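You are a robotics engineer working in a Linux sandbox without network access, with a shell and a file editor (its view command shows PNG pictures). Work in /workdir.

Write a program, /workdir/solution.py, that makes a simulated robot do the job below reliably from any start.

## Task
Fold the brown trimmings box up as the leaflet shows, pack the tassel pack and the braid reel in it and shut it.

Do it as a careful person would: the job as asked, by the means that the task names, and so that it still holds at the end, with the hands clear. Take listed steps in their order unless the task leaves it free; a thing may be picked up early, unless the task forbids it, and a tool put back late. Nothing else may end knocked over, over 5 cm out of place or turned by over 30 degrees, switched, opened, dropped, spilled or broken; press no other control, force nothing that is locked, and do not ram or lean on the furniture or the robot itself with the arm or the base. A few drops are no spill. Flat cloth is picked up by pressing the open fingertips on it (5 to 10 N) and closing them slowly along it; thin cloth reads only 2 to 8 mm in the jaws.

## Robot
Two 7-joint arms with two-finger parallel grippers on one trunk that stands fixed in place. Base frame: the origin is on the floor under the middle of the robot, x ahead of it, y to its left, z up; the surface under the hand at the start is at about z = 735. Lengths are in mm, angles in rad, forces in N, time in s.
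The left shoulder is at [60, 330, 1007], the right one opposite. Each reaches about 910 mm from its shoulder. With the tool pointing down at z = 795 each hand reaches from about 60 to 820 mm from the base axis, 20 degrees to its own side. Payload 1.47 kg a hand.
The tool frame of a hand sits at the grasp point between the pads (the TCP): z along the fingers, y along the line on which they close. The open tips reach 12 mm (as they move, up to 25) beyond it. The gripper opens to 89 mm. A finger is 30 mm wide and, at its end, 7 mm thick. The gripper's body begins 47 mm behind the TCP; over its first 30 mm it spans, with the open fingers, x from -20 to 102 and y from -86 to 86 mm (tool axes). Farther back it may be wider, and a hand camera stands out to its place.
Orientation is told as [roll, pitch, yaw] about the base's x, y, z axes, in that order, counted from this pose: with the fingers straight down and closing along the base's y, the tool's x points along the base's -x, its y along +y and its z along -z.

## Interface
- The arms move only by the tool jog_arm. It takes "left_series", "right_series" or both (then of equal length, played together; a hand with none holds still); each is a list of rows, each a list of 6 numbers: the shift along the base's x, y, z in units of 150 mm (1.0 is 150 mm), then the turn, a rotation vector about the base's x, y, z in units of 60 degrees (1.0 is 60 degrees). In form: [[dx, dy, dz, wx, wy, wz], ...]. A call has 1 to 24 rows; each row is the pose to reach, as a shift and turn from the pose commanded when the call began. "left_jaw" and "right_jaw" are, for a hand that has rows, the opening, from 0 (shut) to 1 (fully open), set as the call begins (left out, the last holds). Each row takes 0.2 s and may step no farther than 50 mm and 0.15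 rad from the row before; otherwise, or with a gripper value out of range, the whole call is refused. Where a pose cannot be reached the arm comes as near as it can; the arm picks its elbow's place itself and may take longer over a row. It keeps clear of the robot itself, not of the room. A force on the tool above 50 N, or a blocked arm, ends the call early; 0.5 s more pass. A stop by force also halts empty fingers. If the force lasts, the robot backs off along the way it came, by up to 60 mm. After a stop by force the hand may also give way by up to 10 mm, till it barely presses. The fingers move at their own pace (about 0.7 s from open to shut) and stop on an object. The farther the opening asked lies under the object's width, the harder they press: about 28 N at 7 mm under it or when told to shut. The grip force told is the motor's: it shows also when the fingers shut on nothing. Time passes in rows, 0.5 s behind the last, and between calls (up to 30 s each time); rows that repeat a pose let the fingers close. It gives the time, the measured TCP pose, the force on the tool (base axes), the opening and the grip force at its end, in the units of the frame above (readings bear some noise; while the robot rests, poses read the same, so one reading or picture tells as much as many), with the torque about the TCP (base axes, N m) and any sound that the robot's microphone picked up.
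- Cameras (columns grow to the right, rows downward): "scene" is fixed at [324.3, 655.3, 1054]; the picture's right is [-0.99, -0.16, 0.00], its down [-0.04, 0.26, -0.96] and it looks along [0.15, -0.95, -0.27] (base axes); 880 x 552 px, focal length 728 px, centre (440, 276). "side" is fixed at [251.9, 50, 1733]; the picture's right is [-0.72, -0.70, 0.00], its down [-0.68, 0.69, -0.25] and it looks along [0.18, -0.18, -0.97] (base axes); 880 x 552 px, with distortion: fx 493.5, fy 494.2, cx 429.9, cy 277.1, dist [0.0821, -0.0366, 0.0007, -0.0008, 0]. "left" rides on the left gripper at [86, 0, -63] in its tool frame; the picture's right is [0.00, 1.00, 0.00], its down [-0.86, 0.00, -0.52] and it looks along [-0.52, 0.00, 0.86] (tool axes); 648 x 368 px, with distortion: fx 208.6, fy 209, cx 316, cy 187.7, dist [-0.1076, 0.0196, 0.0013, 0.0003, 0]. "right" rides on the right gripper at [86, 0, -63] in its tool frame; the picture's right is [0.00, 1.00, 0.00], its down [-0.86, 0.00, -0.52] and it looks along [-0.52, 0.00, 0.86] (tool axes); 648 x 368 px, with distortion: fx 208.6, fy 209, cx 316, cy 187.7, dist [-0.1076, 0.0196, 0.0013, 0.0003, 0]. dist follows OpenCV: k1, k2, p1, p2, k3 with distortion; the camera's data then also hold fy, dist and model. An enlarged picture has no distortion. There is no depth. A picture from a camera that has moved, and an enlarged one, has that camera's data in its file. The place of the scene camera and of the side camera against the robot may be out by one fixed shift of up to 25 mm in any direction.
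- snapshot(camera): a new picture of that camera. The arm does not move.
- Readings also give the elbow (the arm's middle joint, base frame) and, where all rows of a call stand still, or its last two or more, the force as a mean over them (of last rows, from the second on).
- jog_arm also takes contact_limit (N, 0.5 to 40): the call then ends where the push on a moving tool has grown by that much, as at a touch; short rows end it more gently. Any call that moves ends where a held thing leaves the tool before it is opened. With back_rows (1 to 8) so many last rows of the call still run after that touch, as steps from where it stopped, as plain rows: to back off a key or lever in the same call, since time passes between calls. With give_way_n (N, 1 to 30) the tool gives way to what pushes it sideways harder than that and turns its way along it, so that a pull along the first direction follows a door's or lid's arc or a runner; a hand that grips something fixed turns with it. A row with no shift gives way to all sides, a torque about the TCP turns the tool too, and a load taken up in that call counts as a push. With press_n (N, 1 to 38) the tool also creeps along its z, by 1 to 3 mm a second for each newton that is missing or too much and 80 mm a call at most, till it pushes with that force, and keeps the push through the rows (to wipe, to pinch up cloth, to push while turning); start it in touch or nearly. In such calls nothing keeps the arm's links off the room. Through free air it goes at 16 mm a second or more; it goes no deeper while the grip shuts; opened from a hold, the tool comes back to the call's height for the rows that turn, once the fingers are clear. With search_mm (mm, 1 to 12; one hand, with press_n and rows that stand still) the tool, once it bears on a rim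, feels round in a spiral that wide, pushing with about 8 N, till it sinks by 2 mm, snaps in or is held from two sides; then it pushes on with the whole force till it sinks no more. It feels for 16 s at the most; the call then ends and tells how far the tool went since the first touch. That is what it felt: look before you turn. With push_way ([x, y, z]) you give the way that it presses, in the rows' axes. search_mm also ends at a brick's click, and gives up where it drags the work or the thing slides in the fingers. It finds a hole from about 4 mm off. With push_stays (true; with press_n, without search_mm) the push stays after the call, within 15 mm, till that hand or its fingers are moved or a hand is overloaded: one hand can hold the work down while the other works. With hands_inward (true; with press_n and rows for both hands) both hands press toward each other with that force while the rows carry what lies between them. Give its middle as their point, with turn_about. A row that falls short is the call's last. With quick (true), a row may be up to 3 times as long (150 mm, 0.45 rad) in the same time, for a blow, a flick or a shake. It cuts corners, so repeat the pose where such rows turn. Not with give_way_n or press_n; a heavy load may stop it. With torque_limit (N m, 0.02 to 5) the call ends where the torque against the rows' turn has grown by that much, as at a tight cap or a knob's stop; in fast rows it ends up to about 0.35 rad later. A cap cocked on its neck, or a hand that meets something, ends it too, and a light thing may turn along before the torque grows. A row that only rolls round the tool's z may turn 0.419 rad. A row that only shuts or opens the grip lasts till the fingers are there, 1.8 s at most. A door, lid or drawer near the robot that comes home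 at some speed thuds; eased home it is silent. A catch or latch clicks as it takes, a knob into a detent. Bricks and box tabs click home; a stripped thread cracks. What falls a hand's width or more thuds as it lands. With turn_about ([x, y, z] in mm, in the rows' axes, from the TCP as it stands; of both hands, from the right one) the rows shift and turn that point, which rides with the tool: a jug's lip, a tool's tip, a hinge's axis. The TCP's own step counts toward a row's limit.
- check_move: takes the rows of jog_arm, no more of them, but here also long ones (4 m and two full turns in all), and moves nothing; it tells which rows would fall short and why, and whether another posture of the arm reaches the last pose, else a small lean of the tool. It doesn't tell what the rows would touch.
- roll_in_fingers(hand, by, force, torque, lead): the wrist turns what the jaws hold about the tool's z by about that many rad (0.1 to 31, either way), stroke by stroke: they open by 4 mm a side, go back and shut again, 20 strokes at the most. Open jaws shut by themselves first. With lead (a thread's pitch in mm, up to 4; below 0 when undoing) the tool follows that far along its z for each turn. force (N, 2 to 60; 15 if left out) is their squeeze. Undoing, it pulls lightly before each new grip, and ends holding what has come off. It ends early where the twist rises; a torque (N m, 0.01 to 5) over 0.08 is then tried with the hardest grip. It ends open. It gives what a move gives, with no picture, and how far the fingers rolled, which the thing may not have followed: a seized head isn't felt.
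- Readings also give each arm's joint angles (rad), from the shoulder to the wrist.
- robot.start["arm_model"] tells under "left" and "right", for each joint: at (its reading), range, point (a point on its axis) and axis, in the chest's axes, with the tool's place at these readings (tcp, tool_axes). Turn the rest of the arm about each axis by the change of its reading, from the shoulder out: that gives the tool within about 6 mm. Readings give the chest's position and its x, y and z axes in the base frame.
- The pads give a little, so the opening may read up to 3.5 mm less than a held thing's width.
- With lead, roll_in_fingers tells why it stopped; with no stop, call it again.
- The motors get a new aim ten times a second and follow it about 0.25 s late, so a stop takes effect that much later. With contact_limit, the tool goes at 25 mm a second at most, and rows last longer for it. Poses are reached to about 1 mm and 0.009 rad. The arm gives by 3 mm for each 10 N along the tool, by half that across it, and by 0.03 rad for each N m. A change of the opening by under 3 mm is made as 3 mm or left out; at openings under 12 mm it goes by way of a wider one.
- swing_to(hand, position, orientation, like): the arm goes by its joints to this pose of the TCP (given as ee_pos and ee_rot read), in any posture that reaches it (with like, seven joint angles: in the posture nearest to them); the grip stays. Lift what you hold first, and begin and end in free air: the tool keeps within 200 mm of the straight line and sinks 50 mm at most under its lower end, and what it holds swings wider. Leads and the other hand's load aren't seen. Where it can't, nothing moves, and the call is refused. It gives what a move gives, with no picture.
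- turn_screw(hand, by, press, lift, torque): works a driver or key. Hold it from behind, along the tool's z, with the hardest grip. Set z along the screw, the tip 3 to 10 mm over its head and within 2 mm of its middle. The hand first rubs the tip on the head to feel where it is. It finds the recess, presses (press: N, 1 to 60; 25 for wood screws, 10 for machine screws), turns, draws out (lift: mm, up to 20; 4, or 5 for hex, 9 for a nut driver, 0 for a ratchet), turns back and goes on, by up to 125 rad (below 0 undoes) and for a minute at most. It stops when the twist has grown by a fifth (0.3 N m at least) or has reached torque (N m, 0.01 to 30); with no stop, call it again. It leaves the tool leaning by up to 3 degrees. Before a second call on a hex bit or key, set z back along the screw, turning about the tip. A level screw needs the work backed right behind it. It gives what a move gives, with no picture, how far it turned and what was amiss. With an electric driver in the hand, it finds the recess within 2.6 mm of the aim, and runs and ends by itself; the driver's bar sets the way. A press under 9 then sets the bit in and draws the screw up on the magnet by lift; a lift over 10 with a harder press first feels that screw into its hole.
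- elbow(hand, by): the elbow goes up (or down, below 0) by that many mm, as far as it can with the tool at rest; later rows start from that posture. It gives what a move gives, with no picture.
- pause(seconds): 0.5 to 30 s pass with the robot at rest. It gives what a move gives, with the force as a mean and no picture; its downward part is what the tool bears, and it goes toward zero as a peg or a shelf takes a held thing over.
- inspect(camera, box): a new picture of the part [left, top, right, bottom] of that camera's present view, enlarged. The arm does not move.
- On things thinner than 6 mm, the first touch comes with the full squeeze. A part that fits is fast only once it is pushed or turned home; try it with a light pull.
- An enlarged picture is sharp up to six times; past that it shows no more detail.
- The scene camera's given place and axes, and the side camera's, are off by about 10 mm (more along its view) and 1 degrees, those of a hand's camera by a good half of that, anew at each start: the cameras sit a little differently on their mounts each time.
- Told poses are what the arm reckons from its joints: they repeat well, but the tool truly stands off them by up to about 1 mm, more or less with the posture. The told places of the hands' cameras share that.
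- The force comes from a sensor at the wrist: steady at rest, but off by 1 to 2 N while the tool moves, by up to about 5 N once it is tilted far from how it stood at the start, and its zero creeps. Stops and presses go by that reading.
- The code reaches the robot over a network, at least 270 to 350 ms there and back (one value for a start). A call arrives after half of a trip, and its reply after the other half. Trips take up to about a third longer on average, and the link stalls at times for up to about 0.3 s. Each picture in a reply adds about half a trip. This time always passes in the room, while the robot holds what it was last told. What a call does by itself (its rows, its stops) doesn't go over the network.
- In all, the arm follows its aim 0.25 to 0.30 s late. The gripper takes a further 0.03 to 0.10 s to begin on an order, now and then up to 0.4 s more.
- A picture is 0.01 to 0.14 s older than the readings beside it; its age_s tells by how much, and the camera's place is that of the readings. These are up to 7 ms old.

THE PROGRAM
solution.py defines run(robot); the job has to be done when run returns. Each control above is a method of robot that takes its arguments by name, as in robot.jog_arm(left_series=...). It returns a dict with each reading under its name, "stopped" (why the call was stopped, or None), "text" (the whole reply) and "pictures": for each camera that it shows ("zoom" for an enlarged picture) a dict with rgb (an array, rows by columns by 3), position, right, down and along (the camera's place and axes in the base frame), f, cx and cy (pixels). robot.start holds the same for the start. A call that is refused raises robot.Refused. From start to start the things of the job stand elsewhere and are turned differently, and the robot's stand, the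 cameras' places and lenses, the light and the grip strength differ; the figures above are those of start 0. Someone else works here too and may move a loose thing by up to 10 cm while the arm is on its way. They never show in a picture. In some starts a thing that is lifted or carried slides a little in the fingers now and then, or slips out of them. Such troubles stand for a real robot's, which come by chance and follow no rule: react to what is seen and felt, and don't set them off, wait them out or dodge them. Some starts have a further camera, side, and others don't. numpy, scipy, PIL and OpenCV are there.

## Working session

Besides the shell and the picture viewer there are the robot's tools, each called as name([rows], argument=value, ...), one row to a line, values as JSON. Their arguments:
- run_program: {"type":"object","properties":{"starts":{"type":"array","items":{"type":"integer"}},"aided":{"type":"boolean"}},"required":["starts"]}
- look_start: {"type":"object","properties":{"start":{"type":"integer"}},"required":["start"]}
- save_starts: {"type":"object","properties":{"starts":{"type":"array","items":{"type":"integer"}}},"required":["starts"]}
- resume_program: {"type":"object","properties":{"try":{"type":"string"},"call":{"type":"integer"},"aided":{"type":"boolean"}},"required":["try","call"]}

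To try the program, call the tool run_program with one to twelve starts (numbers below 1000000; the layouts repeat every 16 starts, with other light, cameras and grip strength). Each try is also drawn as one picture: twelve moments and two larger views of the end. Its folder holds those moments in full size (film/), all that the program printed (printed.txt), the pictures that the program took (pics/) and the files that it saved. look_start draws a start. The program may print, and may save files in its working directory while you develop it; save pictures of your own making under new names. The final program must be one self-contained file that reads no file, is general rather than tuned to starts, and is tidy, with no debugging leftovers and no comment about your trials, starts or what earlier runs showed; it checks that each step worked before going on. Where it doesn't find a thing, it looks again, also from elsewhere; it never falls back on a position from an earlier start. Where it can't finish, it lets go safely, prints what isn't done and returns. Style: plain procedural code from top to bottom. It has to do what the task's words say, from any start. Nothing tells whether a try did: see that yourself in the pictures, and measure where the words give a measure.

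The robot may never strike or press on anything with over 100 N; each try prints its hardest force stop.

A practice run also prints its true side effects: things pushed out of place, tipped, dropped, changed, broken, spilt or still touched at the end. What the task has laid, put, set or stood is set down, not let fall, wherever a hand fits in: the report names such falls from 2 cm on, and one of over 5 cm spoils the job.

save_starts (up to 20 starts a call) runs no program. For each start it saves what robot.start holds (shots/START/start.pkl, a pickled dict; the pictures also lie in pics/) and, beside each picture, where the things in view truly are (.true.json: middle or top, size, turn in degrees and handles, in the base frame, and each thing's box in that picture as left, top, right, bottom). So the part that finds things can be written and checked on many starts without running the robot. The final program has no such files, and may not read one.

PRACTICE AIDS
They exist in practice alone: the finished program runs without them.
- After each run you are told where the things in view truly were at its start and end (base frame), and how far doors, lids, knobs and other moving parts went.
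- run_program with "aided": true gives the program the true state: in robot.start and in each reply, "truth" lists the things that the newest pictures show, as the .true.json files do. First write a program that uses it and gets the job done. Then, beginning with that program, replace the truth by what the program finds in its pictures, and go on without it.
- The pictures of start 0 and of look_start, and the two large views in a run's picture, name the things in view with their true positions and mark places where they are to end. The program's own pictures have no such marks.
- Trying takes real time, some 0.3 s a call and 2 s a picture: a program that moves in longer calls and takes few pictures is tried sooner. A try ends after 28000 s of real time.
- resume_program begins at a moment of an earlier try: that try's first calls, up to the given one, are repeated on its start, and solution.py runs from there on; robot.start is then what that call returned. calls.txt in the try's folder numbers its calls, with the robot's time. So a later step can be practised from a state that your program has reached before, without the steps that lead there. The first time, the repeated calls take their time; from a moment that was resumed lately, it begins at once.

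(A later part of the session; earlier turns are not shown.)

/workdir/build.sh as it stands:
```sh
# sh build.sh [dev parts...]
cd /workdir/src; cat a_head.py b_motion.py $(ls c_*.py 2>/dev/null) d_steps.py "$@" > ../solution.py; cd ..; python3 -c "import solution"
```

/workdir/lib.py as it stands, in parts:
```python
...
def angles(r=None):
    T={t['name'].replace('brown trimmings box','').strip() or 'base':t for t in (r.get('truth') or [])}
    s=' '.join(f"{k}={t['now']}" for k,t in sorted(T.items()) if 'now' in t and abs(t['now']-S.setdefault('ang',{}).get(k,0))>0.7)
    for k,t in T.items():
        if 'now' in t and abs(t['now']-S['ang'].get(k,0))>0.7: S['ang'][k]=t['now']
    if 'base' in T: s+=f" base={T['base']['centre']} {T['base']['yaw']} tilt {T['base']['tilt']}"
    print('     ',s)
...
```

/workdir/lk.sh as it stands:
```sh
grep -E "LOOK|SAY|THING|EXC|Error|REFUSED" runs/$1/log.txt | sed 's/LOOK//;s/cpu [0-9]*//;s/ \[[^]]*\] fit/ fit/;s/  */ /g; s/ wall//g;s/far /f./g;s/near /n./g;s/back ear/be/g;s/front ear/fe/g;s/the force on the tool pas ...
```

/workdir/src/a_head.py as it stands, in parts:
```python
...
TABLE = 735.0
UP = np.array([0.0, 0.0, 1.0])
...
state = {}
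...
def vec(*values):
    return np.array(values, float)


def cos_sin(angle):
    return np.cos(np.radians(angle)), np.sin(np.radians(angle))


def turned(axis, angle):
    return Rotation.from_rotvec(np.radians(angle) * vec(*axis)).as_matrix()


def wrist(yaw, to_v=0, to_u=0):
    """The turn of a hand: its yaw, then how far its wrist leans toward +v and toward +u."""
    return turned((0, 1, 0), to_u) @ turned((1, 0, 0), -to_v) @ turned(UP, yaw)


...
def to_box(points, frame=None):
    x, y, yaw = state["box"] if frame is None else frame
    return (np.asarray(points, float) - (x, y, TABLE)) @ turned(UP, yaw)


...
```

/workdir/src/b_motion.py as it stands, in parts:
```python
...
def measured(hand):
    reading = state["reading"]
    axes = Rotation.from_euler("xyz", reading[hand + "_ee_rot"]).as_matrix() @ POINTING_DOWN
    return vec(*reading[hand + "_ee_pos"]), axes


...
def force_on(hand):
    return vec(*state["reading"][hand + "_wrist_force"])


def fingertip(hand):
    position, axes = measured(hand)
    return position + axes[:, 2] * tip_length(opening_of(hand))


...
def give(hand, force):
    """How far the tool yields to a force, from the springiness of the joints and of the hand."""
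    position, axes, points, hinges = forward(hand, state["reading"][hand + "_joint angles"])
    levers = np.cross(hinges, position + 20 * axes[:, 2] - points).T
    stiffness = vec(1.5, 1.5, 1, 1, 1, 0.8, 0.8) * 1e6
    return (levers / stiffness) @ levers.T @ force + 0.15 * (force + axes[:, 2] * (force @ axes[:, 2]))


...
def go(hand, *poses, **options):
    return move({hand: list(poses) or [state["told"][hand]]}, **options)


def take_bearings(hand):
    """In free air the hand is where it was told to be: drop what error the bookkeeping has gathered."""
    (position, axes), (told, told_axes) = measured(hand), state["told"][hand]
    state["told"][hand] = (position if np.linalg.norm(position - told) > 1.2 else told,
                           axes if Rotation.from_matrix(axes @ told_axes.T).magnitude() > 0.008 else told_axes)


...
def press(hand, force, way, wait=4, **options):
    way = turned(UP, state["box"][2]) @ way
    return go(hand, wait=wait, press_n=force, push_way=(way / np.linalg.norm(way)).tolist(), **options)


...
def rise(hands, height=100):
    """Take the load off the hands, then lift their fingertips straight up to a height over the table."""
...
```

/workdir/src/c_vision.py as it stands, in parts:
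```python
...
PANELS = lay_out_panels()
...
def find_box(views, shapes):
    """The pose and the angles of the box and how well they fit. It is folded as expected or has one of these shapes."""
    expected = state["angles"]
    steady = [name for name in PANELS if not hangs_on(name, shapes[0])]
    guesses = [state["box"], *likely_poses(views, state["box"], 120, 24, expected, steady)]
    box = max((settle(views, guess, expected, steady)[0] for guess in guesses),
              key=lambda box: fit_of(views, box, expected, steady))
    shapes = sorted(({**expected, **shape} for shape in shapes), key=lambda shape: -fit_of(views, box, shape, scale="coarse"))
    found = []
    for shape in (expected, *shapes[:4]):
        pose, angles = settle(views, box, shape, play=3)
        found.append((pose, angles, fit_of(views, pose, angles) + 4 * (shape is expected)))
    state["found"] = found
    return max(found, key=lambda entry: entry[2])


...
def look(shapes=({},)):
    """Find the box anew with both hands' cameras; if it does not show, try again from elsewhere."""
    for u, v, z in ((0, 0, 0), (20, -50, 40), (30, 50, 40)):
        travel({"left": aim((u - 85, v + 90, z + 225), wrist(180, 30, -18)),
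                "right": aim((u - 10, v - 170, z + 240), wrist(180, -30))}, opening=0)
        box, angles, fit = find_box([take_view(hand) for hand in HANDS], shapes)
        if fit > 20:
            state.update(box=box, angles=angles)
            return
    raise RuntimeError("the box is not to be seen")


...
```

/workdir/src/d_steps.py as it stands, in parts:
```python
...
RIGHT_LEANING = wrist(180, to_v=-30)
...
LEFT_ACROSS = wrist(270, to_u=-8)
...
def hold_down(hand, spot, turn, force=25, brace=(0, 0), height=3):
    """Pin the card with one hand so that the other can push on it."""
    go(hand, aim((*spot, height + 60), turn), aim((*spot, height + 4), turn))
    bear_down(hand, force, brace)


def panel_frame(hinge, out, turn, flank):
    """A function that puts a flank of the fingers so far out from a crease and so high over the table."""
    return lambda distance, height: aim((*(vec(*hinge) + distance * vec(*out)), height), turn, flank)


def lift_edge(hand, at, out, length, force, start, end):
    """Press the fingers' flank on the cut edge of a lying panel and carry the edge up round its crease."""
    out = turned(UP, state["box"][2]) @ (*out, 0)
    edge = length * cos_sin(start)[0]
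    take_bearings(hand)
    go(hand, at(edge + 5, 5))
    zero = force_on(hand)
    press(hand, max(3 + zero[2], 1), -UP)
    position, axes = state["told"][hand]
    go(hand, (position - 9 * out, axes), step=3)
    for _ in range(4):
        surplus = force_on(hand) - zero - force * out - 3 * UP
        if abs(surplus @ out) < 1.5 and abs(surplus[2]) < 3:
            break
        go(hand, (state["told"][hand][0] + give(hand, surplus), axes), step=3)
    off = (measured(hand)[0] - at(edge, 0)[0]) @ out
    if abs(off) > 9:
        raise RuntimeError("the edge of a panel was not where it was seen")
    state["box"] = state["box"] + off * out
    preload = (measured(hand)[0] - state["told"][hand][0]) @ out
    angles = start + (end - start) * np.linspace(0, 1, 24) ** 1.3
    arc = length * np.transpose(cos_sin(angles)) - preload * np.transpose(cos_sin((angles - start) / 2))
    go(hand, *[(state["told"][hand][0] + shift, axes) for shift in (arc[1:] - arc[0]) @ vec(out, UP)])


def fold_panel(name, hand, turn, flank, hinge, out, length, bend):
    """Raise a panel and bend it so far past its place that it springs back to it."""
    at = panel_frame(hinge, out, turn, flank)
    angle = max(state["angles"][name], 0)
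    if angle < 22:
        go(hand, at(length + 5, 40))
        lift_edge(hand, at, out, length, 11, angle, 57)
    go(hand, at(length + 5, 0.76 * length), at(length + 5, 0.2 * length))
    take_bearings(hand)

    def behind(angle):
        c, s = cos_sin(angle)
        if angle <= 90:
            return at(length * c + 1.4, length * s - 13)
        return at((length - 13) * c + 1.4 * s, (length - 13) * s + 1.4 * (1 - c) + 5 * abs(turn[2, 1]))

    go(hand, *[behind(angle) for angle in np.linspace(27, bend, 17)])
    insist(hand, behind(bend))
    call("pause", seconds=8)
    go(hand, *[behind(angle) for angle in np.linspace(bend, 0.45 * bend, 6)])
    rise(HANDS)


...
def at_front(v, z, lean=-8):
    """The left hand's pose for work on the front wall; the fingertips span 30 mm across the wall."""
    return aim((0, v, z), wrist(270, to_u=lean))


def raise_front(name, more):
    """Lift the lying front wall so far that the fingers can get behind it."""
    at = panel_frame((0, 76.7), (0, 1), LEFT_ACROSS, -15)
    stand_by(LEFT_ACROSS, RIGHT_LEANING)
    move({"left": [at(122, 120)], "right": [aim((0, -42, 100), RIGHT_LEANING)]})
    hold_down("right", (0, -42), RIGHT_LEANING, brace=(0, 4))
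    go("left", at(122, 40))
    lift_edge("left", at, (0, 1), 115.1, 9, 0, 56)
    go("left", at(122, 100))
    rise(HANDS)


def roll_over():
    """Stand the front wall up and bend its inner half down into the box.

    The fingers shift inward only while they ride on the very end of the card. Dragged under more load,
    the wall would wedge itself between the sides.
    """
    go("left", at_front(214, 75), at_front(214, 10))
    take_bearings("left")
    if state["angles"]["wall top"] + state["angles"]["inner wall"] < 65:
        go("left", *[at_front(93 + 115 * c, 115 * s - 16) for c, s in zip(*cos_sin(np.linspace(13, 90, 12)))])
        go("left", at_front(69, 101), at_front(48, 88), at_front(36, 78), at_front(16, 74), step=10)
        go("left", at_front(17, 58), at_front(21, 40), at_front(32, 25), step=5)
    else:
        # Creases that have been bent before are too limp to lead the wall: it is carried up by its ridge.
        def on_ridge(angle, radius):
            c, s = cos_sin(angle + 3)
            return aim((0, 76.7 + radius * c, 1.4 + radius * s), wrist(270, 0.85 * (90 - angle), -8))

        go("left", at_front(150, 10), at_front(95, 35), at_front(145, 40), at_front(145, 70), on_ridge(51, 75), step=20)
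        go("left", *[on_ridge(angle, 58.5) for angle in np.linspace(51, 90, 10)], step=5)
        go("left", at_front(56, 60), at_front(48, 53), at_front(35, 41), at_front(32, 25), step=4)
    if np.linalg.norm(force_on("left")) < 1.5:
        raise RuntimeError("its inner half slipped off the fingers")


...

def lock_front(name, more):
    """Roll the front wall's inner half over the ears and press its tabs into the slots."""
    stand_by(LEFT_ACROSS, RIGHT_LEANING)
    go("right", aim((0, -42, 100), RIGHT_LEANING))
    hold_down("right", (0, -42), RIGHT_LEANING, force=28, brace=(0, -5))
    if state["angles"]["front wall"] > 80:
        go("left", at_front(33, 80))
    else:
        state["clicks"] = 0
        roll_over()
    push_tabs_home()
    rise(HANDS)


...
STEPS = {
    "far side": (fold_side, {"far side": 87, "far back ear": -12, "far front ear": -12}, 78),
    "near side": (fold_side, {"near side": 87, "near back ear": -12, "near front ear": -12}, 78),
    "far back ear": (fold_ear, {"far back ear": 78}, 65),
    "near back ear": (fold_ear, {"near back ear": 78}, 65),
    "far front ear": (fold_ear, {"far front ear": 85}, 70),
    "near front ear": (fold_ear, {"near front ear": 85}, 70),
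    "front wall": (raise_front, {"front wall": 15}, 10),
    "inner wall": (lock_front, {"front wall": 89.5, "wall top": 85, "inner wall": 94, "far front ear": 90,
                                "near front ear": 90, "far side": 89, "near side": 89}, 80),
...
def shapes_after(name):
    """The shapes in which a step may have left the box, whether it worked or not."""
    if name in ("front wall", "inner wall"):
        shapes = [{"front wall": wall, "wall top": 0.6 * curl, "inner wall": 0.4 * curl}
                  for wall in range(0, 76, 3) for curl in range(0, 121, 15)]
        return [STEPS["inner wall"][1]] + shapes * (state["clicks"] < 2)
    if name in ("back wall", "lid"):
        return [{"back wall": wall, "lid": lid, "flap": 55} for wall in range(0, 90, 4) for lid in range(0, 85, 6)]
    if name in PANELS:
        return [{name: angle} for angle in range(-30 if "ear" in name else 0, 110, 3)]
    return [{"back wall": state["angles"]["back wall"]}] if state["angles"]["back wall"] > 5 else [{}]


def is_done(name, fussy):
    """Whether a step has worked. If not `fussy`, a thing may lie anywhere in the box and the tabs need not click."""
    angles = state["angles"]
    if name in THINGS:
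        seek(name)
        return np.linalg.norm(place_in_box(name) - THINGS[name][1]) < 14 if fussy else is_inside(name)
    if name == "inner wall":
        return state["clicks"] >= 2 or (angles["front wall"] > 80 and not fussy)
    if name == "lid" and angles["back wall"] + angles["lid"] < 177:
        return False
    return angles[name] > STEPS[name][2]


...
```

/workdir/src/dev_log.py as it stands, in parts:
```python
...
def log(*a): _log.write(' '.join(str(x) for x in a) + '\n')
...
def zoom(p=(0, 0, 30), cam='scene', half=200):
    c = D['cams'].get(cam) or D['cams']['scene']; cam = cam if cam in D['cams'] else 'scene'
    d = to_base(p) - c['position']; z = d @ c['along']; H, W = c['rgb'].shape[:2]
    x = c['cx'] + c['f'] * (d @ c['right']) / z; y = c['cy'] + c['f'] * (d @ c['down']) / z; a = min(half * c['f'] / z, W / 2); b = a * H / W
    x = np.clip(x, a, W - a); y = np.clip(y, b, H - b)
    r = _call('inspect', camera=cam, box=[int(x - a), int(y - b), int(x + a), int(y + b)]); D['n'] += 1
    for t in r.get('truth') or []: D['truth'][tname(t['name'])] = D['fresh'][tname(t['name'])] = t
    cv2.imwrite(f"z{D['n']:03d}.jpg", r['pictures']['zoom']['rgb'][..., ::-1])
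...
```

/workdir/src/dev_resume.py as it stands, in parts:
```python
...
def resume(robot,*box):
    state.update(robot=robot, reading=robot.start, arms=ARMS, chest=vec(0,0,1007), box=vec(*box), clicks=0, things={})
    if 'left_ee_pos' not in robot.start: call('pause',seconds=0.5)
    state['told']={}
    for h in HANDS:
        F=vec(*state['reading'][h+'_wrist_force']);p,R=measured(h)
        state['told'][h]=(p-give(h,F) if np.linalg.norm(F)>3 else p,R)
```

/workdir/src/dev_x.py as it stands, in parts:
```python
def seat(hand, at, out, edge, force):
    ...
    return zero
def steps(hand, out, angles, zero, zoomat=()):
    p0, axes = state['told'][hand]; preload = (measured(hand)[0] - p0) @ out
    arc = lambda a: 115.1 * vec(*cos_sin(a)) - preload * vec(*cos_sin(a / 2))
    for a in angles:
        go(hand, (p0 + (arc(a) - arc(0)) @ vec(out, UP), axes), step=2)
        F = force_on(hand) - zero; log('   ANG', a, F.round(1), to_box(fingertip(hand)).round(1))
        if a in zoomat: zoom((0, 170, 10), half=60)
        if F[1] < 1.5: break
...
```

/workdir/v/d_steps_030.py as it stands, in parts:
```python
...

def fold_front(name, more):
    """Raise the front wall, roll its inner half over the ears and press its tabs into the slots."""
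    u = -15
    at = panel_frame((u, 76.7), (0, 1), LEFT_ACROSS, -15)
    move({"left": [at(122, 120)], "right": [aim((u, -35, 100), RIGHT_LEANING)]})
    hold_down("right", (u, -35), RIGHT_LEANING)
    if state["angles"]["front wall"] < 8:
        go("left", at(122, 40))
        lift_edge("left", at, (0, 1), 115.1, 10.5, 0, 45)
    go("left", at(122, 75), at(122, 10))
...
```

resume_program(try="036_start52", call=136, aided=true)

```text
start 52: the program ran to its end; ended at 315 s after 20 calls; force stops 0; side effects: tr box is still touched; tr box inner is still touched; picture: runs/037_start52/film.png
truly, at the start (base frame, mm): brown trimmings box middle [386.0, -117.0, 736.0], turned -167.0 degrees; tassel pack middle [429.0, 203.0, 752.0], turned -153.0 degrees; brown trimmings box inside top [386.0, -119.0, 738.0], turned -167.0 degrees; braid reel middle [394.0, 291.0, 752.0], turned -169.0 degrees; brown trimmings box back wall middle [410.0, -218.0, 736.0], turned to -0.0 degrees (shut 90.0, open 0.0); brown trimmings box left side middle [502.0, -90.0, 736.0], turned to -0.0 degrees (shut 90.0, open 0.0); brown trimmings box left back ear middle [525.0, -190.0, 736.0], turned to 0.0 degrees (shut 90.0, open 0.0); brown trimmings box front wall middle [362.0, -15.0, 736.0], turned to -0.0 degrees (shut 90.0, open 0.0); brown trimmings box lid middle [432.0, -315.0, 736.0], turned to 0.0 degrees (shut 90.0, open 0.0); brown trimmings box left front ear middle [478.0, 10.0, 736.0], turned to -0.0 degrees (shut 90.0, open 0.0); brown trimmings box right side middle [270.0, -144.0, 736.0], turned to -0.0 degrees (shut 90.0, open 0.0); brown trimmings box right back ear middle [294.0, -244.0, 736.0], turned to 0.0 degrees (shut 90.0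, open 0.0); brown trimmings box left lid wing middle [538.0, -293.0, 736.0], turned to 0.0 degrees (shut 90.0, open 0.0); brown trimmings box wall top middle [355.0, 15.0, 736.0], turned to -0.0 degrees (shut 90.0, open 0.0); trimmings board middle [412.0, 245.0, 739.0], turned -159.0 degrees; brown trimmings box inner wall middle [348.0, 44.0, 736.0], turned to -0.0 degrees (shut 90.0, open 0.0)
truly, at the end (base frame, mm): brown trimmings box middle [423.0, -116.0, 736.0], turned -180.0 degrees; tassel pack middle [429.0, 203.0, 752.0], turned -153.0 degrees; brown trimmings box inside top [423.0, -118.0, 738.0], turned -180.0 degrees; braid reel middle [394.0, 291.0, 752.0], turned -169.0 degrees; brown trimmings box inner wall middle [422.0, 45.0, 762.0], turned to 8.9 degrees (shut 90.0, open 0.0); brown trimmings box back wall middle [423.0, -220.0, 736.0], turned to 0.2 degrees (shut 90.0, open 0.0); brown trimmings box right back ear middle [359.0, -195.0, 765.0], turned to 78.7 degrees (shut 90.0, open 0.0); brown trimmings box left back ear middle [487.0, -195.0, 765.0], turned to 78.4 degrees (shut 90.0, open 0.0); brown trimmings box wall top middle [422.0, 18.0, 748.0], turned to 9.7 degrees (shut 90.0, open 0.0); brown trimmings box right side middle [330.0, -117.0, 764.0], turned to 88.0 degrees (shut 90.0, open 0.0); brown trimmings box left side middle [515.0, -116.0, 764.0], turned to 88.0 degrees (shut 90.0, open 0.0); brown trimmings box front wall middle [422.0, -12.0, 741.0], turned to 10.3 degrees (shut 90.0, open 0.0); brown trimmings box right front ear middle [359.0, -40.0, 765.0], turned to 84.6 degrees (shut 90.0, open 0.0); brown trimmings box left front ear middle [486.0, -39.0, 765.0], turned to 82.7 degrees (shut 90.0, open 0.0); brown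 trimmings box lid middle [424.0, -319.0, 737.0], turned to -0.1 degrees (shut 90.0, open 0.0); trimmings board middle [412.0, 245.0, 739.0], turned -159.0 degrees
truly, parts that move: brown trimmings box back wall turns from 90 (shut) to 0 (open) degrees: -0 at the start, -0.1 to 0.2 on the way, 0.2 at the end; brown trimmings box left side turns from 90 (shut) to 0 (open) degrees: -0 at the start, -0 to 147.3 on the way, 88 at the end; brown trimmings box left back ear turns from 90 (shut) to 0 (open) degrees: 0 at the start, -29.2 to 134.4 on the way, 78.4 at the end; brown trimmings box front wall turns from 90 (shut) to 0 (open) degrees: -0 at the start, -0 to 10.3 on the way, 10.3 at the end; brown trimmings box lid turns from 90 (shut) to 0 (open) degrees: 0 at the start, -0.1 to 0 on the way, -0.1 at the end; brown trimmings box left front ear turns from 90 (shut) to 0 (open) degrees: -0 at the start, -29.3 to 142.3 on the way, 82.7 at the end; brown trimmings box right side turns from 90 (shut) to 0 (open) degrees: -0 at the start, -0 to 147.1 on the way, 88 at the end; brown trimmings box right back ear turns from 90 (shut) to 0 (open) degrees: 0 at the start, -28 to 135.2 on the way, 78.7 at the end
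```

```bash
cd /workdir && grep -E "ANG|=" runs/037_start52/log.txt | cut -c1-150; ls runs/037_start52/*.jpg; python3 -c "
import cv2,glob,numpy as np
f=sorted(glob.glob('runs/037_start52/z*.jpg')); cv2.imwrite('v/a.png',np.hstack([cv2.resize(cv2.imread(x),(520,326)) for x in f]))"
```

```text
   ANG 1 [ 1.3  7.8 -0.3] [  0.6 206.5   1.1]
   ANG 2 [1.2 7.9 0. ] [  0.5 206.4   3.6]
   ANG 3 [ 1.2  7.5 -0.1] [  0.5 206.4   5.4]
   ANG 4 [ 1.4  7.5 -0.2] [  0.5 206.2   6.9]
   ANG 6 [ 1.2  7.5 -0.1] [  0.4 205.8  11. ]
   ANG 8 [1.  7.5 0.1] [  0.6 205.2  15.4]
   ANG 10 [1.  7.2 0.1] [  0.3 204.7  18.8]
   ANG 12 [0.2 6.9 0.4] [  0.4 204.   23.2]
   ANG 14 [0.1 7.1 0.4] [  0.3 202.9  27.1]
   ANG 16 [-0.3  7.   0.6] [  0.4 201.9  30.6]
   ANG 18 [-0.2  6.9  0.8] [  0.4 200.4  34.6]
   ANG 20 [-0.5  6.6  1. ] [  0.3 198.9  38.8]
 far back ear=78.4 far front ear=82.7 far side=88.0 front wall=10.3 inner wall=8.9 near back ear=78.7 near front ear=84.6 near side=88.0 wall top=9.7
runs/037_start52/z006.jpg
runs/037_start52/z011.jpg
runs/037_start52/z019.jpg
```

View /workdir/v/a.png

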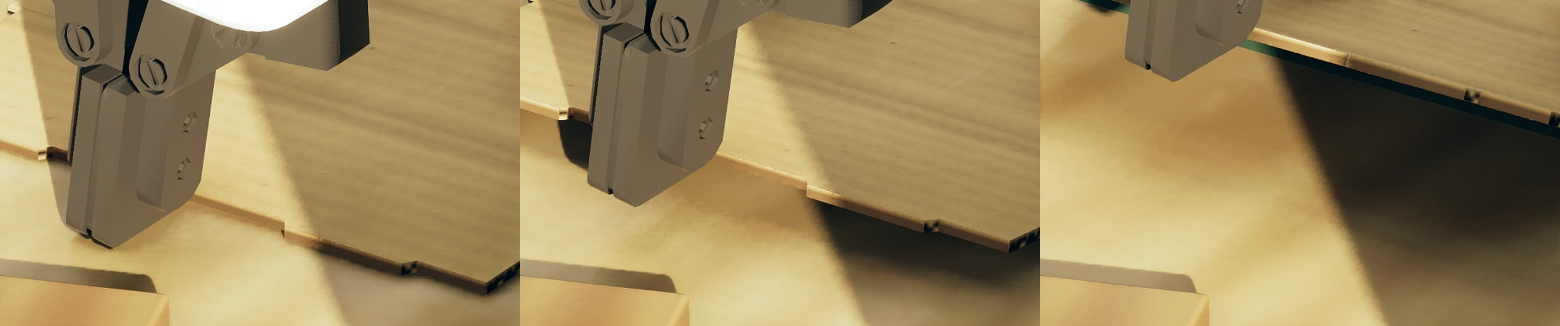

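```bash
cd /workdir && python3 - <<'EOF'
s = open('src/dev_x.py').read()
s = s[:s.index('def steps')] + '''
def arc_to(hand, out, p0, axes, preload, angles):
    arc = lambda a: 115.1 * vec(*cos_sin(a)) - preload * vec(*cos_sin(a / 2))
    go(hand, *[(p0 + (arc(a) - arc(0)) @ vec(out, UP), axes) for a in angles])
def run(robot):
    resume(robot, 422.2, -116.2, 0.2); D['cams'] = robot.snapshot(camera='scene')['pictures']
    out = turned(UP, state["box"][2]) @ (0, 1, 0)
    for lean, force, pump in ((2, 9, 0), (-2, 9, 0), (0, 9, 0), (-2, 7, 0), (0, 7, 0), (-2, 10, 0), (2, 8, 1), (0, 8, 1)):
        at = panel_frame((0, 76.7), (0, 1), wrist(270, lean, -8), -15)
        zero = seat('left', at, out, 115.1, force)
        if pump:
            p0, axes = state['told']['left']; pre = (measured('left')[0] - p0) @ out
            arc_to('left', out, p0, axes, pre, (1, 2.5, 4, 6, 8, 10, 10, 8, 6, 4, 3, 2.5)); go('left', at(120, 5), step=2)
            D['ang'] = dict.fromkeys(PANELS, 99); zoom((0, 170, 10), half=60); log('   PUMP', [D['truth'][k]['now'] for k in ('front wall', 'wall top', 'inner wall')])
            zero = seat('left', at, out, 115.1, force)
        F0 = force_on('left') - zero
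        p0, axes = state['told']['left']; pre = (measured('left')[0] - p0) @ out
        arc_to('left', out, p0, axes, pre, (56 * np.linspace(0, 1, 24) ** 1.3)[1:11])
        F = force_on('left') - zero; zoom((0, 170, 10), half=60)
        log('   ANG', lean, force, pump, F0.round(1), F.round(1), [D['truth'][k]['now'] for k in ('front wall', 'wall top', 'inner wall')])
        go('left', at(130, 38), at(130, 60), at(90, 30), at(90, 1), at(90, 30), at(122, 30))
'''
open('src/dev_x.py', 'w').write(s)
EOF
sh build.sh dev_log.py dev_resume.py dev_x.py
```

```text
(no output)
```

resume_program(try="036_start52", call=136, aided=true)

```text
start 52: the program ran to its end; ended at 410 s after 72 calls; force stops 0; side effects: tr box is still touched; picture: runs/038_start52/film.png
truly, at the start (base frame, mm): brown trimmings box middle [386.0, -117.0, 736.0], turned -167.0 degrees; tassel pack middle [429.0, 203.0, 752.0], turned -153.0 degrees; brown trimmings box inside top [386.0, -119.0, 738.0], turned -167.0 degrees; braid reel middle [394.0, 291.0, 752.0], turned -169.0 degrees; brown trimmings box back wall middle [410.0, -218.0, 736.0], turned to -0.0 degrees (shut 90.0, open 0.0); brown trimmings box left side middle [502.0, -90.0, 736.0], turned to -0.0 degrees (shut 90.0, open 0.0); brown trimmings box left back ear middle [525.0, -190.0, 736.0], turned to 0.0 degrees (shut 90.0, open 0.0); brown trimmings box front wall middle [362.0, -15.0, 736.0], turned to -0.0 degrees (shut 90.0, open 0.0); brown trimmings box lid middle [432.0, -315.0, 736.0], turned to 0.0 degrees (shut 90.0, open 0.0); brown trimmings box left front ear middle [478.0, 10.0, 736.0], turned to -0.0 degrees (shut 90.0, open 0.0); brown trimmings box right side middle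 [270.0, -144.0, 736.0], turned to -0.0 degrees (shut 90.0, open 0.0); brown trimmings box right back ear middle [294.0, -244.0, 736.0], turned to 0.0 degrees (shut 90.0, open 0.0); brown trimmings box left lid wing middle [538.0, -293.0, 736.0], turned to 0.0 degrees (shut 90.0, open 0.0); brown trimmings box wall top middle [355.0, 15.0, 736.0], turned to -0.0 degrees (shut 90.0, open 0.0); trimmings board middle [412.0, 245.0, 739.0], turned -159.0 degrees; brown trimmings box inner wall middle [348.0, 44.0, 736.0], turned to -0.0 degrees (shut 90.0, open 0.0)
truly, at the end (base frame, mm): brown trimmings box middle [422.0, -116.0, 736.0], turned -180.0 degrees; tassel pack middle [429.0, 203.0, 752.0], turned -153.0 degrees; brown trimmings box inside top [423.0, -117.0, 738.0], turned -180.0 degrees; braid reel middle [394.0, 291.0, 752.0], turned -169.0 degrees; brown trimmings box back wall middle [423.0, -220.0, 737.0], turned to 0.3 degrees (shut 90.0, open 0.0); brown trimmings box right back ear middle [359.0, -195.0, 765.0], turned to 78.7 degrees (shut 90.0, open 0.0); brown trimmings box left back ear middle [487.0, -194.0, 765.0], turned to 78.3 degrees (shut 90.0, open 0.0); brown trimmings box inner wall middle [421.0, 50.0, 737.0], turned to -0.1 degrees (shut 90.0, open 0.0); brown trimmings box wall top middle [422.0, 20.0, 737.0], turned to -0.1 degrees (shut 90.0, open 0.0); brown trimmings box right side middle [330.0, -116.0, 764.0], turned to 88.0 degrees (shut 90.0, open 0.0); brown trimmings box left side middle [515.0, -115.0, 764.0], turned to 87.9 degrees (shut 90.0, open 0.0); brown trimmings box front wall middle [422.0, -11.0, 737.0], turned to 0.1 degrees (shut 90.0, open 0.0); brown trimmings box right front ear middle [359.0, -40.0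, 765.0], turned to 84.5 degrees (shut 90.0, open 0.0); brown trimmings box left front ear middle [485.0, -38.0, 765.0], turned to 82.6 degrees (shut 90.0, open 0.0); brown trimmings box lid middle [424.0, -319.0, 737.0], turned to -0.3 degrees (shut 90.0, open 0.0); trimmings board middle [412.0, 245.0, 739.0], turned -159.0 degrees
truly, parts that move: brown trimmings box back wall turns from 90 (shut) to 0 (open) degrees: -0 at the start, -0 to 0.3 on the way, 0.3 at the end; brown trimmings box left side turns from 90 (shut) to 0 (open) degrees: -0 at the start, -0 to 88 on the way, 87.9 at the end; brown trimmings box left back ear turns from 90 (shut) to 0 (open) degrees: 0 at the start, 0 to 78.4 on the way, 78.3 at the end; brown trimmings box front wall turns from 90 (shut) to 0 (open) degrees: -0 at the start, -0 to 11.4 on the way, 0.1 at the end; brown trimmings box lid turns from 90 (shut) to 0 (open) degrees: 0 at the start, -0.3 to 0 on the way, -0.3 at the end; brown trimmings box left front ear turns from 90 (shut) to 0 (open) degrees: -0 at the start, -0 to 82.8 on the way, 82.6 at the end; brown trimmings box right side turns from 90 (shut) to 0 (open) degrees: -0 at the start, -0 to 88.1 on the way, 88 at the end; brown trimmings box right back ear turns from 90 (shut) to 0 (open) degrees: 0 at the start, 0 to 78.8 on the way, 78.7 at the end
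```

```bash
cd /workdir && grep -E "ANG|PUMP|EXC" runs/$(ls runs | tail -1)/log.txt | cut -c1-150
```

```text
   ANG 2 9 0 [0.9 8.5 3.1] [1.  6.8 1.4] [9.3, 9.7, 9.0]
   ANG -2 9 0 [-0.2  8.9  3. ] [0.2 7.3 1.5] [9.7, 9.8, 9.0]
   ANG 0 9 0 [-0.1  8.6  4.3] [0.  6.8 0.3] [9.6, 9.1, 8.3]
   ANG -2 7 0 [0.  6.3 3.2] [1.1 5.4 0.2] [10.6, 8.5, 7.7]
   ANG 0 7 0 [0.2 6.6 3.2] [-0.1  5.   0.4] [10.6, 8.3, 7.5]
   ANG -2 10 0 [-1.5 10.   5. ] [0.3 7.9 1.3] [8.8, 10.1, 9.4]
   PUMP [0.5, 1.3, 1.3]
   ANG 2 8 1 [-0.1  7.8  3.4] [0.1 6.  0.4] [11.1, 9.4, 8.6]
   PUMP [0.5, 1.3, 1.4]
   ANG 0 8 1 [-0.6  8.2  4. ] [0.8 5.  0.4] [11.4, 9.3, 8.4]
```

```bash
cd /workdir && python3 - <<'EOF'
s = open('src/dev_x.py').read()
s = s[:s.index('def run')] + '''
def run(robot):
    resume(robot, 422.2, -116.2, 0.2); D['cams'] = robot.snapshot(camera='scene')['pictures']
    out = turned(UP, state["box"][2]) @ (0, 1, 0)
    for lean, force, pump in ((0, 10, 0), (2, 9, 0), (-2, 10, 0), (0, 8, 1)):
        at = panel_frame((0, 76.7), (0, 1), wrist(270, lean, -8), -15)
        zero = seat('left', at, out, 115.1, force)
        if pump:
            p0, axes = state['told']['left']; pre = (measured('left')[0] - p0) @ out
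            arc_to('left', out, p0, axes, pre, (1, 2.5, 4, 6, 8, 10, 10, 8, 6, 4, 3, 2.5)); go('left', at(120, 5), step=2)
            zero = seat('left', at, out, 115.1, force)
        log('   ANG try', lean, force, pump, (force_on('left') - zero).round(1), to_box(fingertip('left')).round(1))
        p0, axes = state['told']['left']; pre = (measured('left')[0] - p0) @ out
        A = 56 * np.linspace(0, 1, 24) ** 1.3
        for a, b in ((1, 11), (11, 12), (12, 13), (13, 14), (14, 16), (16, 18), (18, 21), (21, 24)):
            arc_to('left', out, p0, axes, pre, A[a:b])
            F = force_on('left') - zero; zoom((0, 150, 40), half=80)
            ang = [D['truth'][k]['now'] for k in ('front wall', 'wall top', 'inner wall')]; c = np.cumsum(ang)
            rim = vec(76.7, D['truth']['front wall']['pivot'][2] - TABLE) + vec(55, 6.7, 53.4, 1.4) @ np.transpose(cos_sin(np.r_[c, c[2] - 90]))
            log('   ANG', round(A[b - 1]), F.round(1), ang, 'tip-rim', (to_box(fingertip('left'))[1:] - (15, 0) - rim).round(1))
            if F[1] < 1: break
        if F[1] > 1: break
        go('left', at(130, 60), at(90, 30), at(90, 1), at(90, 30), at(122, 30))
'''
open('src/dev_x.py', 'w').write(s)
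EOF
sh build.sh dev_log.py dev_resume.py dev_x.py
```

```text
(no output)
```

resume_program(try="036_start52", call=136, aided=true)

```text
start 52: the program ran to its end; ended at 335 s after 38 calls; force stops 0; side effects: tr box is still touched; tr box inner is still touched; picture: runs/039_start52/film.png
truly, at the start (base frame, mm): brown trimmings box middle [386.0, -117.0, 736.0], turned -167.0 degrees; tassel pack middle [429.0, 203.0, 752.0], turned -153.0 degrees; brown trimmings box inside top [386.0, -119.0, 738.0], turned -167.0 degrees; braid reel middle [394.0, 291.0, 752.0], turned -169.0 degrees; brown trimmings box back wall middle [410.0, -218.0, 736.0], turned to -0.0 degrees (shut 90.0, open 0.0); brown trimmings box left side middle [502.0, -90.0, 736.0], turned to -0.0 degrees (shut 90.0, open 0.0); brown trimmings box left back ear middle [525.0, -190.0, 736.0], turned to 0.0 degrees (shut 90.0, open 0.0); brown trimmings box front wall middle [362.0, -15.0, 736.0], turned to -0.0 degrees (shut 90.0, open 0.0); brown trimmings box lid middle [432.0, -315.0, 736.0], turned to 0.0 degrees (shut 90.0, open 0.0); brown trimmings box left front ear middle [478.0, 10.0, 736.0], turned to -0.0 degrees (shut 90.0, open 0.0); brown trimmings box right side middle [270.0, -144.0, 736.0], turned to -0.0 degrees (shut 90.0, open 0.0); brown trimmings box right back ear middle [294.0, -244.0, 736.0], turned to 0.0 degrees (shut 90.0, open 0.0); brown trimmings box left lid wing middle [538.0, -293.0, 736.0], turned to 0.0 degrees (shut 90.0, open 0.0); brown trimmings box wall top middle [355.0, 15.0, 736.0], turned to -0.0 degrees (shut 90.0, open 0.0); trimmings board middle [412.0, 245.0, 739.0], turned -159.0 degrees; brown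 trimmings box inner wall middle [348.0, 44.0, 736.0], turned to -0.0 degrees (shut 90.0, open 0.0)
truly, at the end (base frame, mm): brown trimmings box middle [423.0, -116.0, 736.0], turned -180.0 degrees; tassel pack middle [429.0, 203.0, 752.0], turned -153.0 degrees; brown trimmings box inside top [423.0, -118.0, 738.0], turned -180.0 degrees; braid reel middle [394.0, 291.0, 752.0], turned -169.0 degrees; brown trimmings box inner wall middle [422.0, 11.0, 809.0], turned to 10.0 degrees (shut 90.0, open 0.0); brown trimmings box back wall middle [423.0, -220.0, 736.0], turned to 0.2 degrees (shut 90.0, open 0.0); brown trimmings box right back ear middle [359.0, -195.0, 765.0], turned to 78.7 degrees (shut 90.0, open 0.0); brown trimmings box left back ear middle [488.0, -195.0, 766.0], turned to 78.3 degrees (shut 90.0, open 0.0); brown trimmings box wall top middle [422.0, -1.0, 781.0], turned to 10.9 degrees (shut 90.0, open 0.0); brown trimmings box right side middle [330.0, -116.0, 764.0], turned to 87.3 degrees (shut 90.0, open 0.0); brown trimmings box left side middle [516.0, -116.0, 764.0], turned to 86.2 degrees (shut 90.0, open 0.0); brown trimmings box front wall middle [422.0, -21.0, 757.0], turned to 48.2 degrees (shut 90.0, open 0.0); brown trimmings box right front ear middle [359.0, -40.0, 765.0], turned to 84.7 degrees (shut 90.0, open 0.0); brown trimmings box left front ear middle [487.0, -39.0, 766.0], turned to 83.7 degrees (shut 90.0, open 0.0); brown trimmings box lid middle [424.0, -319.0, 737.0], turned to -0.2 degrees (shut 90.0, open 0.0); brown trimmings box right lid wing middle [316.0, -323.0, 737.0], turned to 0.0 degrees (shut 90.0, open 0.0)
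truly, parts that move: brown trimmings box back wall turns from 90 (shut) to 0 (open) degrees: -0 at the start, -0 to 0.2 on the way, 0.2 at the end; brown trimmings box left side turns from 90 (shut) to 0 (open) degrees: -0 at the start, -0 to 88 on the way, 86.2 at the end; brown trimmings box left back ear turns from 90 (shut) to 0 (open) degrees: 0 at the start, 0 to 78.4 on the way, 78.3 at the end; brown trimmings box front wall turns from 90 (shut) to 0 (open) degrees: -0 at the start, -0 to 48.2 on the way, 48.2 at the end; brown trimmings box lid turns from 90 (shut) to 0 (open) degrees: 0 at the start, -0.2 to 0 on the way, -0.2 at the end; brown trimmings box left front ear turns from 90 (shut) to 0 (open) degrees: -0 at the start, -0 to 83.7 on the way, 83.7 at the end; brown trimmings box right side turns from 90 (shut) to 0 (open) degrees: -0 at the start, -0 to 88.1 on the way, 87.3 at the end; brown trimmings box right back ear turns from 90 (shut) to 0 (open) degrees: 0 at the start, 0 to 78.8 on the way, 78.7 at the end
```

```bash
cd /workdir && grep -E "ANG|PUMP|EXC" runs/$(ls runs | tail -1)/log.txt | cut -c1-150
```

```text
   ANG try 0 10 0 [-1.  10.3  4.8] [  0.5 206.6   0.8]
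   ANG 19 [0.  7.  1.5] [8.5, 10.2, 9.5] tip-rim [-0.6  0.7]
   ANG 21 [-0.7  7.1  1.6] [10.5, 11.2, 10.4] tip-rim [-0.6  0.9]
   ANG 24 [-0.3  6.9  1.8] [12.0, 12.0, 11.2] tip-rim [-0.7  1.1]
   ANG 27 [-0.4  6.3  1.7] [13.5, 13.2, 12.2] tip-rim [-0.7  0.7]
   ANG 32 [-0.1  5.3  1.9] [17.0, 14.9, 13.9] tip-rim [-1.9  2.4]
   ANG 38 [-0.3  0.   0. ] [2.3, -1.1, -0.9] tip-rim [-29.8  68.2]
   ANG try 2 9 0 [0.1 8.2 3.2] [  1.1 206.7   1.2]
   ANG 19 [0.5 6.5 0.7] [12.2, 8.0, 7.3] tip-rim [-0.2 -1.5]
   ANG 21 [-0.1  6.8  1. ] [13.0, 9.5, 8.7] tip-rim [-0.3 -1.3]
   ANG 24 [1.3 5.5 1. ] [15.4, 10.0, 9.1] tip-rim [-0.3 -1.5]
   ANG 27 [0.1 5.5 1.3] [17.7, 10.6, 9.6] tip-rim [-0.2 -1.5]
   ANG 32 [-0.4  4.7  0.5] [22.6, 11.3, 10.2] tip-rim [-0.2 -1.5]
   ANG 38 [0.1 4.7 1.3] [28.3, 11.9, 10.8] tip-rim [ 0.2 -1.8]
   ANG 47 [-0.1  4.1  2. ] [37.3, 12.0, 10.9] tip-rim [-0.2 -1.6]
   ANG 56 [0.  2.7 1. ] [47.9, 11.1, 10.1] tip-rim [ 0.3 -2.1]
```

```bash
cd /workdir
python3 - <<'EOF'
s = open('src/d_steps.py').read()
a = s.index('def lift_edge'); b = s.index('    go(hand, at(length + 5, 0.76 * length)')
s = s[:a] + '''def meet_edge(hand, at, out, distance, force):
    """Slide the fingertips over the table till their flank bears on a cut edge; tell how far off it was met."""
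    out = turned(UP, state["box"][2]) @ (*out, 0)
    take_bearings(hand)
    go(hand, at(distance + 5, 5))
    zero = force_on(hand)
    press(hand, max(3 + zero[2], 1), -UP)
    position, axes = state["told"][hand]
    go(hand, (position - 9 * out, axes), step=3)
    for _ in range(4):
        surplus = force_on(hand) - zero - force * out - 3 * UP
        if abs(surplus @ out) < 1.5 and abs(surplus[2]) < 3:
            break
        go(hand, (state["told"][hand][0] + give(hand, surplus), axes), step=3)
    return (measured(hand)[0] - at(distance, 0)[0]) @ out * out


def carry_edge(hand, out, length, angles):
    """Keep bearing on a panel's edge and take it round its crease through these angles."""
    out = turned(UP, state["box"][2]) @ (*out, 0)
    position, axes = state["told"][hand]
    preload = (measured(hand)[0] - position) @ out
    arc = length * np.transpose(cos_sin(angles)) - preload * np.transpose(cos_sin((angles - angles[0]) / 2))
    go(hand, *[(position + shift, axes) for shift in (arc[1:] - arc[0]) @ vec(out, UP)])


def fold_panel(name, hand, turn, flank, hinge, out, length, bend):
    """Raise a panel and bend it so far past its place that it springs back to it."""
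    at = panel_frame(hinge, out, turn, flank)
    start = max(state["angles"][name], 0)
    if start < 22:
        go(hand, at(length + 5, 40))
        miss = meet_edge(hand, at, out, length * cos_sin(start)[0], 11)
        if np.linalg.norm(miss) > 9:
            raise RuntimeError("its edge was not where it was seen")
        state["box"] = state["box"] + miss
        carry_edge(hand, out, length, start + (57 - start) * np.linspace(0, 1, 24) ** 1.3)
''' + s[b:]
a = s.index('def raise_front'); b = s.index('def roll_over')
s = s[:a] + '''def raise_front():
    """Lift the lying front wall and ease it back, so that it stays up far enough for the fingers to get behind it.

    A first small lift leaves its edge just above the table, where the fingers get a surer hold on it.
    """
    at = panel_frame((0, 76.7), (0, 1), LEFT_ACROSS, -15)
    go("left", at(122, 120), at(122, 40))
    for top, rest in ((22, 3), (58, 18)):
        if np.linalg.norm(meet_edge("left", at, (0, 1), 115.1, 8)) < 9:
            carry_edge("left", (0, 1), 115.1, np.r_[np.linspace(0, top, 16), np.linspace(top, rest, 9)])
        go("left", at(122, max(to_box(fingertip("left"))[2], 5)), step=5)


''' + s[b:]
s = s.replace('''    go("left", at_front(214, 75), at_front(214, 10))
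    take_bearings("left")
    if state["angles"]["wall top"] + state["angles"]["inner wall"] < 65:
        go("left", *[at_front(93 + 115 * c, 115 * s - 16) for c, s in zip(*cos_sin(np.linspace(13, 90, 12)))])
''', '''    go("left", at_front(214, 75), at_front(214, 10))
    take_bearings("left")
    zero = force_on("left")
    if state["angles"]["wall top"] + state["angles"]["inner wall"] < 65:
        go("left", *[at_front(93 + 115 * c, 115 * s - 16) for c, s in zip(*cos_sin(np.linspace(13, 90, 12)))])
''')
s = s.replace('if np.linalg.norm(force_on("left")) < 1.5:\n        raise RuntimeError("its inner half slipped', 'if np.linalg.norm(force_on("left") - zero) < 1.5:\n        raise RuntimeError("it slipped')
s = s.replace('''def lock_front(name, more):
    """Roll the front wall's inner half over the ears and press its tabs into the slots."""''', '''def fold_front(name, more):
    """Raise the front wall, roll its inner half over the ears and press its tabs into the slots."""''')
s = s.replace('''    hold_down("right", (0, -42), RIGHT_LEANING, force=28, brace=(0, -5))
''', '''    hold_down("right", (0, -42), RIGHT_LEANING, brace=(0, 3))
    if state["angles"]["front wall"] < 27:
        raise_front()
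    rise(["right"], 20)
    hold_down("right", (0, -42), RIGHT_LEANING, force=28, brace=(0, -5))
''')
s = s.replace('''    "front wall": (raise_front, {"front wall": 15}, 10),
    "inner wall": (lock_front, {''', '''    "front wall": (fold_front, {''')
s = s.replace('''    if name in ("front wall", "inner wall"):''', '''    if name == "front wall":''')
s = s.replace('''for wall in range(0, 76, 3) for curl in range(0, 121, 15)]
        return [STEPS["inner wall"][1]]''', '''for wall in range(0, 76, 3) for curl in range(0, 121, 10) if curl <= 3 * wall]
        return [STEPS[name][1]]''')
s = s.replace('''    if name == "inner wall":
        return state["clicks"] >= 2 or (angles["front wall"] > 80 and not fussy)
''', '''    if name == "front wall" and (fussy or state["clicks"] >= 2):
        return state["clicks"] >= 2
    if name == "back wall":
        return angles[name] + 0.5 * angles["lid"] > STEPS[name][2]
''')
open('src/d_steps.py', 'w').write(s)
s = open('src/c_vision.py').read()
s = s.replace('    state["found"] = found\n', '').replace('if fit > 20:', 'if fit > 70:')
open('src/c_vision.py', 'w').write(s)
EOF
grep -hE "roll_over" runs/036_start5[89]/log.txt runs/036_start6*/log.txt | sed 's/lock_front.roll_over//' | cut -c1-100; grep -h "LOOK" runs/036_start58/log.txt | sed 's/cpu [0-9]*//' | cut -c1-190 | tail -9
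```

```text
[184] 395s : L[-0.4,214.3,10.2] F[-1,0,0] R[-0.5,-42.6,2.8] F[-1,4,29] 
[185] 398s : L[-0.3,92.9,99.2] F[0,1,1] R[-0.5,-42.6,2.8] F[-1,4,29] 
[186] 401s : L[-0.2,15.7,75.0] F[0,1,2] R[-0.5,-42.8,2.9] F[-1,4,29] 
[187] 404s : L[-0.7,28.0,27.8] F[0,-4,2] R[-0.5,-42.8,2.8] F[0,4,29] 
[170] 367s : L[-0.0,214.0,10.5] F[0,0,0] R[-0.5,-42.1,3.4] F[1,2,28] 
[171] 371s : L[-0.2,92.9,99.1] F[-1,2,1] R[-0.5,-42.2,3.4] F[0,1,28] 
[172] 374s : L[-0.2,15.7,74.3] F[1,2,2] R[-0.5,-42.4,3.3] F[0,2,28] 
[173] 378s : L[-1.2,29.5,26.6] F[0,-2,3] R[-0.5,-42.3,3.4] F[1,1,28] 
[150] 345s : L[-0.8,214.0,10.8] F[0,-1,0] R[-0.5,-43.0,3.1] F[0,5,29] 
[151] 348s : L[-1.5,92.6,99.4] F[0,1,1] R[-0.5,-43.2,3.1] F[0,5,29] 
[152] 351s : L[-1.0,14.9,76.8] F[0,0,2] R[-0.5,-43.4,3.1] F[0,4,29] 
[153] 354s : L[-1.9,28.2,27.1] F[1,-5,1] R[-0.5,-43.4,3.1] F[-1,3,29] 
[150] 334s : L[-0.2,214.4,10.3] F[0,-1,0] R[-1.5,-42.3,3.7] F[0,4,30] 
[151] 338s : L[-0.9,93.3,99.1] F[0,1,1] R[-1.4,-42.3,3.7] F[0,4,29] 
[152] 341s : L[-0.3,15.9,75.0] F[0,1,2] R[-1.4,-42.4,3.7] F[0,4,29] 
[153] 344s : L[-0.6,29.0,27.8] F[-1,-4,3] R[-1.4,-42.4,3.7] F[0,4,29] 
   LOOK 177 [ 440.2 -113.1    0.6] fit 260  front wall=12 wall top=6 inner wall=4 ERR [-0.2 -1.2  0.3] front wall:12/16 wall top:6/-0
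   LOOK 201 [ 439.5 -109.4    0.7] fit 249  front wall=89 wall top=85 inner wall=94 ERR [-0.1 -1.1  0.3] 
   LOOK 221 [ 439.5 -109.3    0.5] fit 246  near wing=92 ERR [ 0.1 -1.3  0.2] 
   LOOK 242 [ 440.3 -108.6    0.4] fit 212  far wing=96 ERR [ 0.7 -1.   0.1] far wing:96/92
   LOOK 263 [ 439.5 -108.2    0.4] fit 219  flap=56 ERR [ 0.3 -0.4  0.3] 
   LOOK 279 [ 439.5 -110.3    0.5] fit 235  back wall=28 lid=16 flap=49 ERR [ 0.9 -1.6  0.1] wall top:86/78 inner wall:95/101 flap:49/45
   LOOK 299 [ 439.9 -110.4    0.4] fit 261  back wall=28 ERR [ 1.2 -1.7  0.1] wall top:86/78 inner wall:96/101
   LOOK 322 [ 439.6 -110.1    0.4] fit 265  back wall=28 ERR [ 1.  -1.5  0.1] wall top:86/78 inner wall:96/101
   LOOK 348 [ 437.6 -109.5   -0.3] fit 235  back wall=88 lid=93 flap=86 ERR [ 0.  -1.5  0.2] 
```

```bash
cd /workdir && python3 - <<'EOF'
s = open('src/d_steps.py').read()
s = s.replace('''    hold_down("right", (0, -42), RIGHT_LEANING, brace=(0, 3))
    if state["angles"]["front wall"] < 27:
        raise_front()
    rise(["right"], 20)
''', '''    if state["angles"]["front wall"] < 27:
        hold_down("right", (0, -42), RIGHT_LEANING, brace=(0, 3))
        raise_front()
        rise(["right"], 20)
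''')
open('src/d_steps.py', 'w').write(s)
EOF
sh build.sh dev_log.py dev_shadow.py
```

```text
(no output)
```

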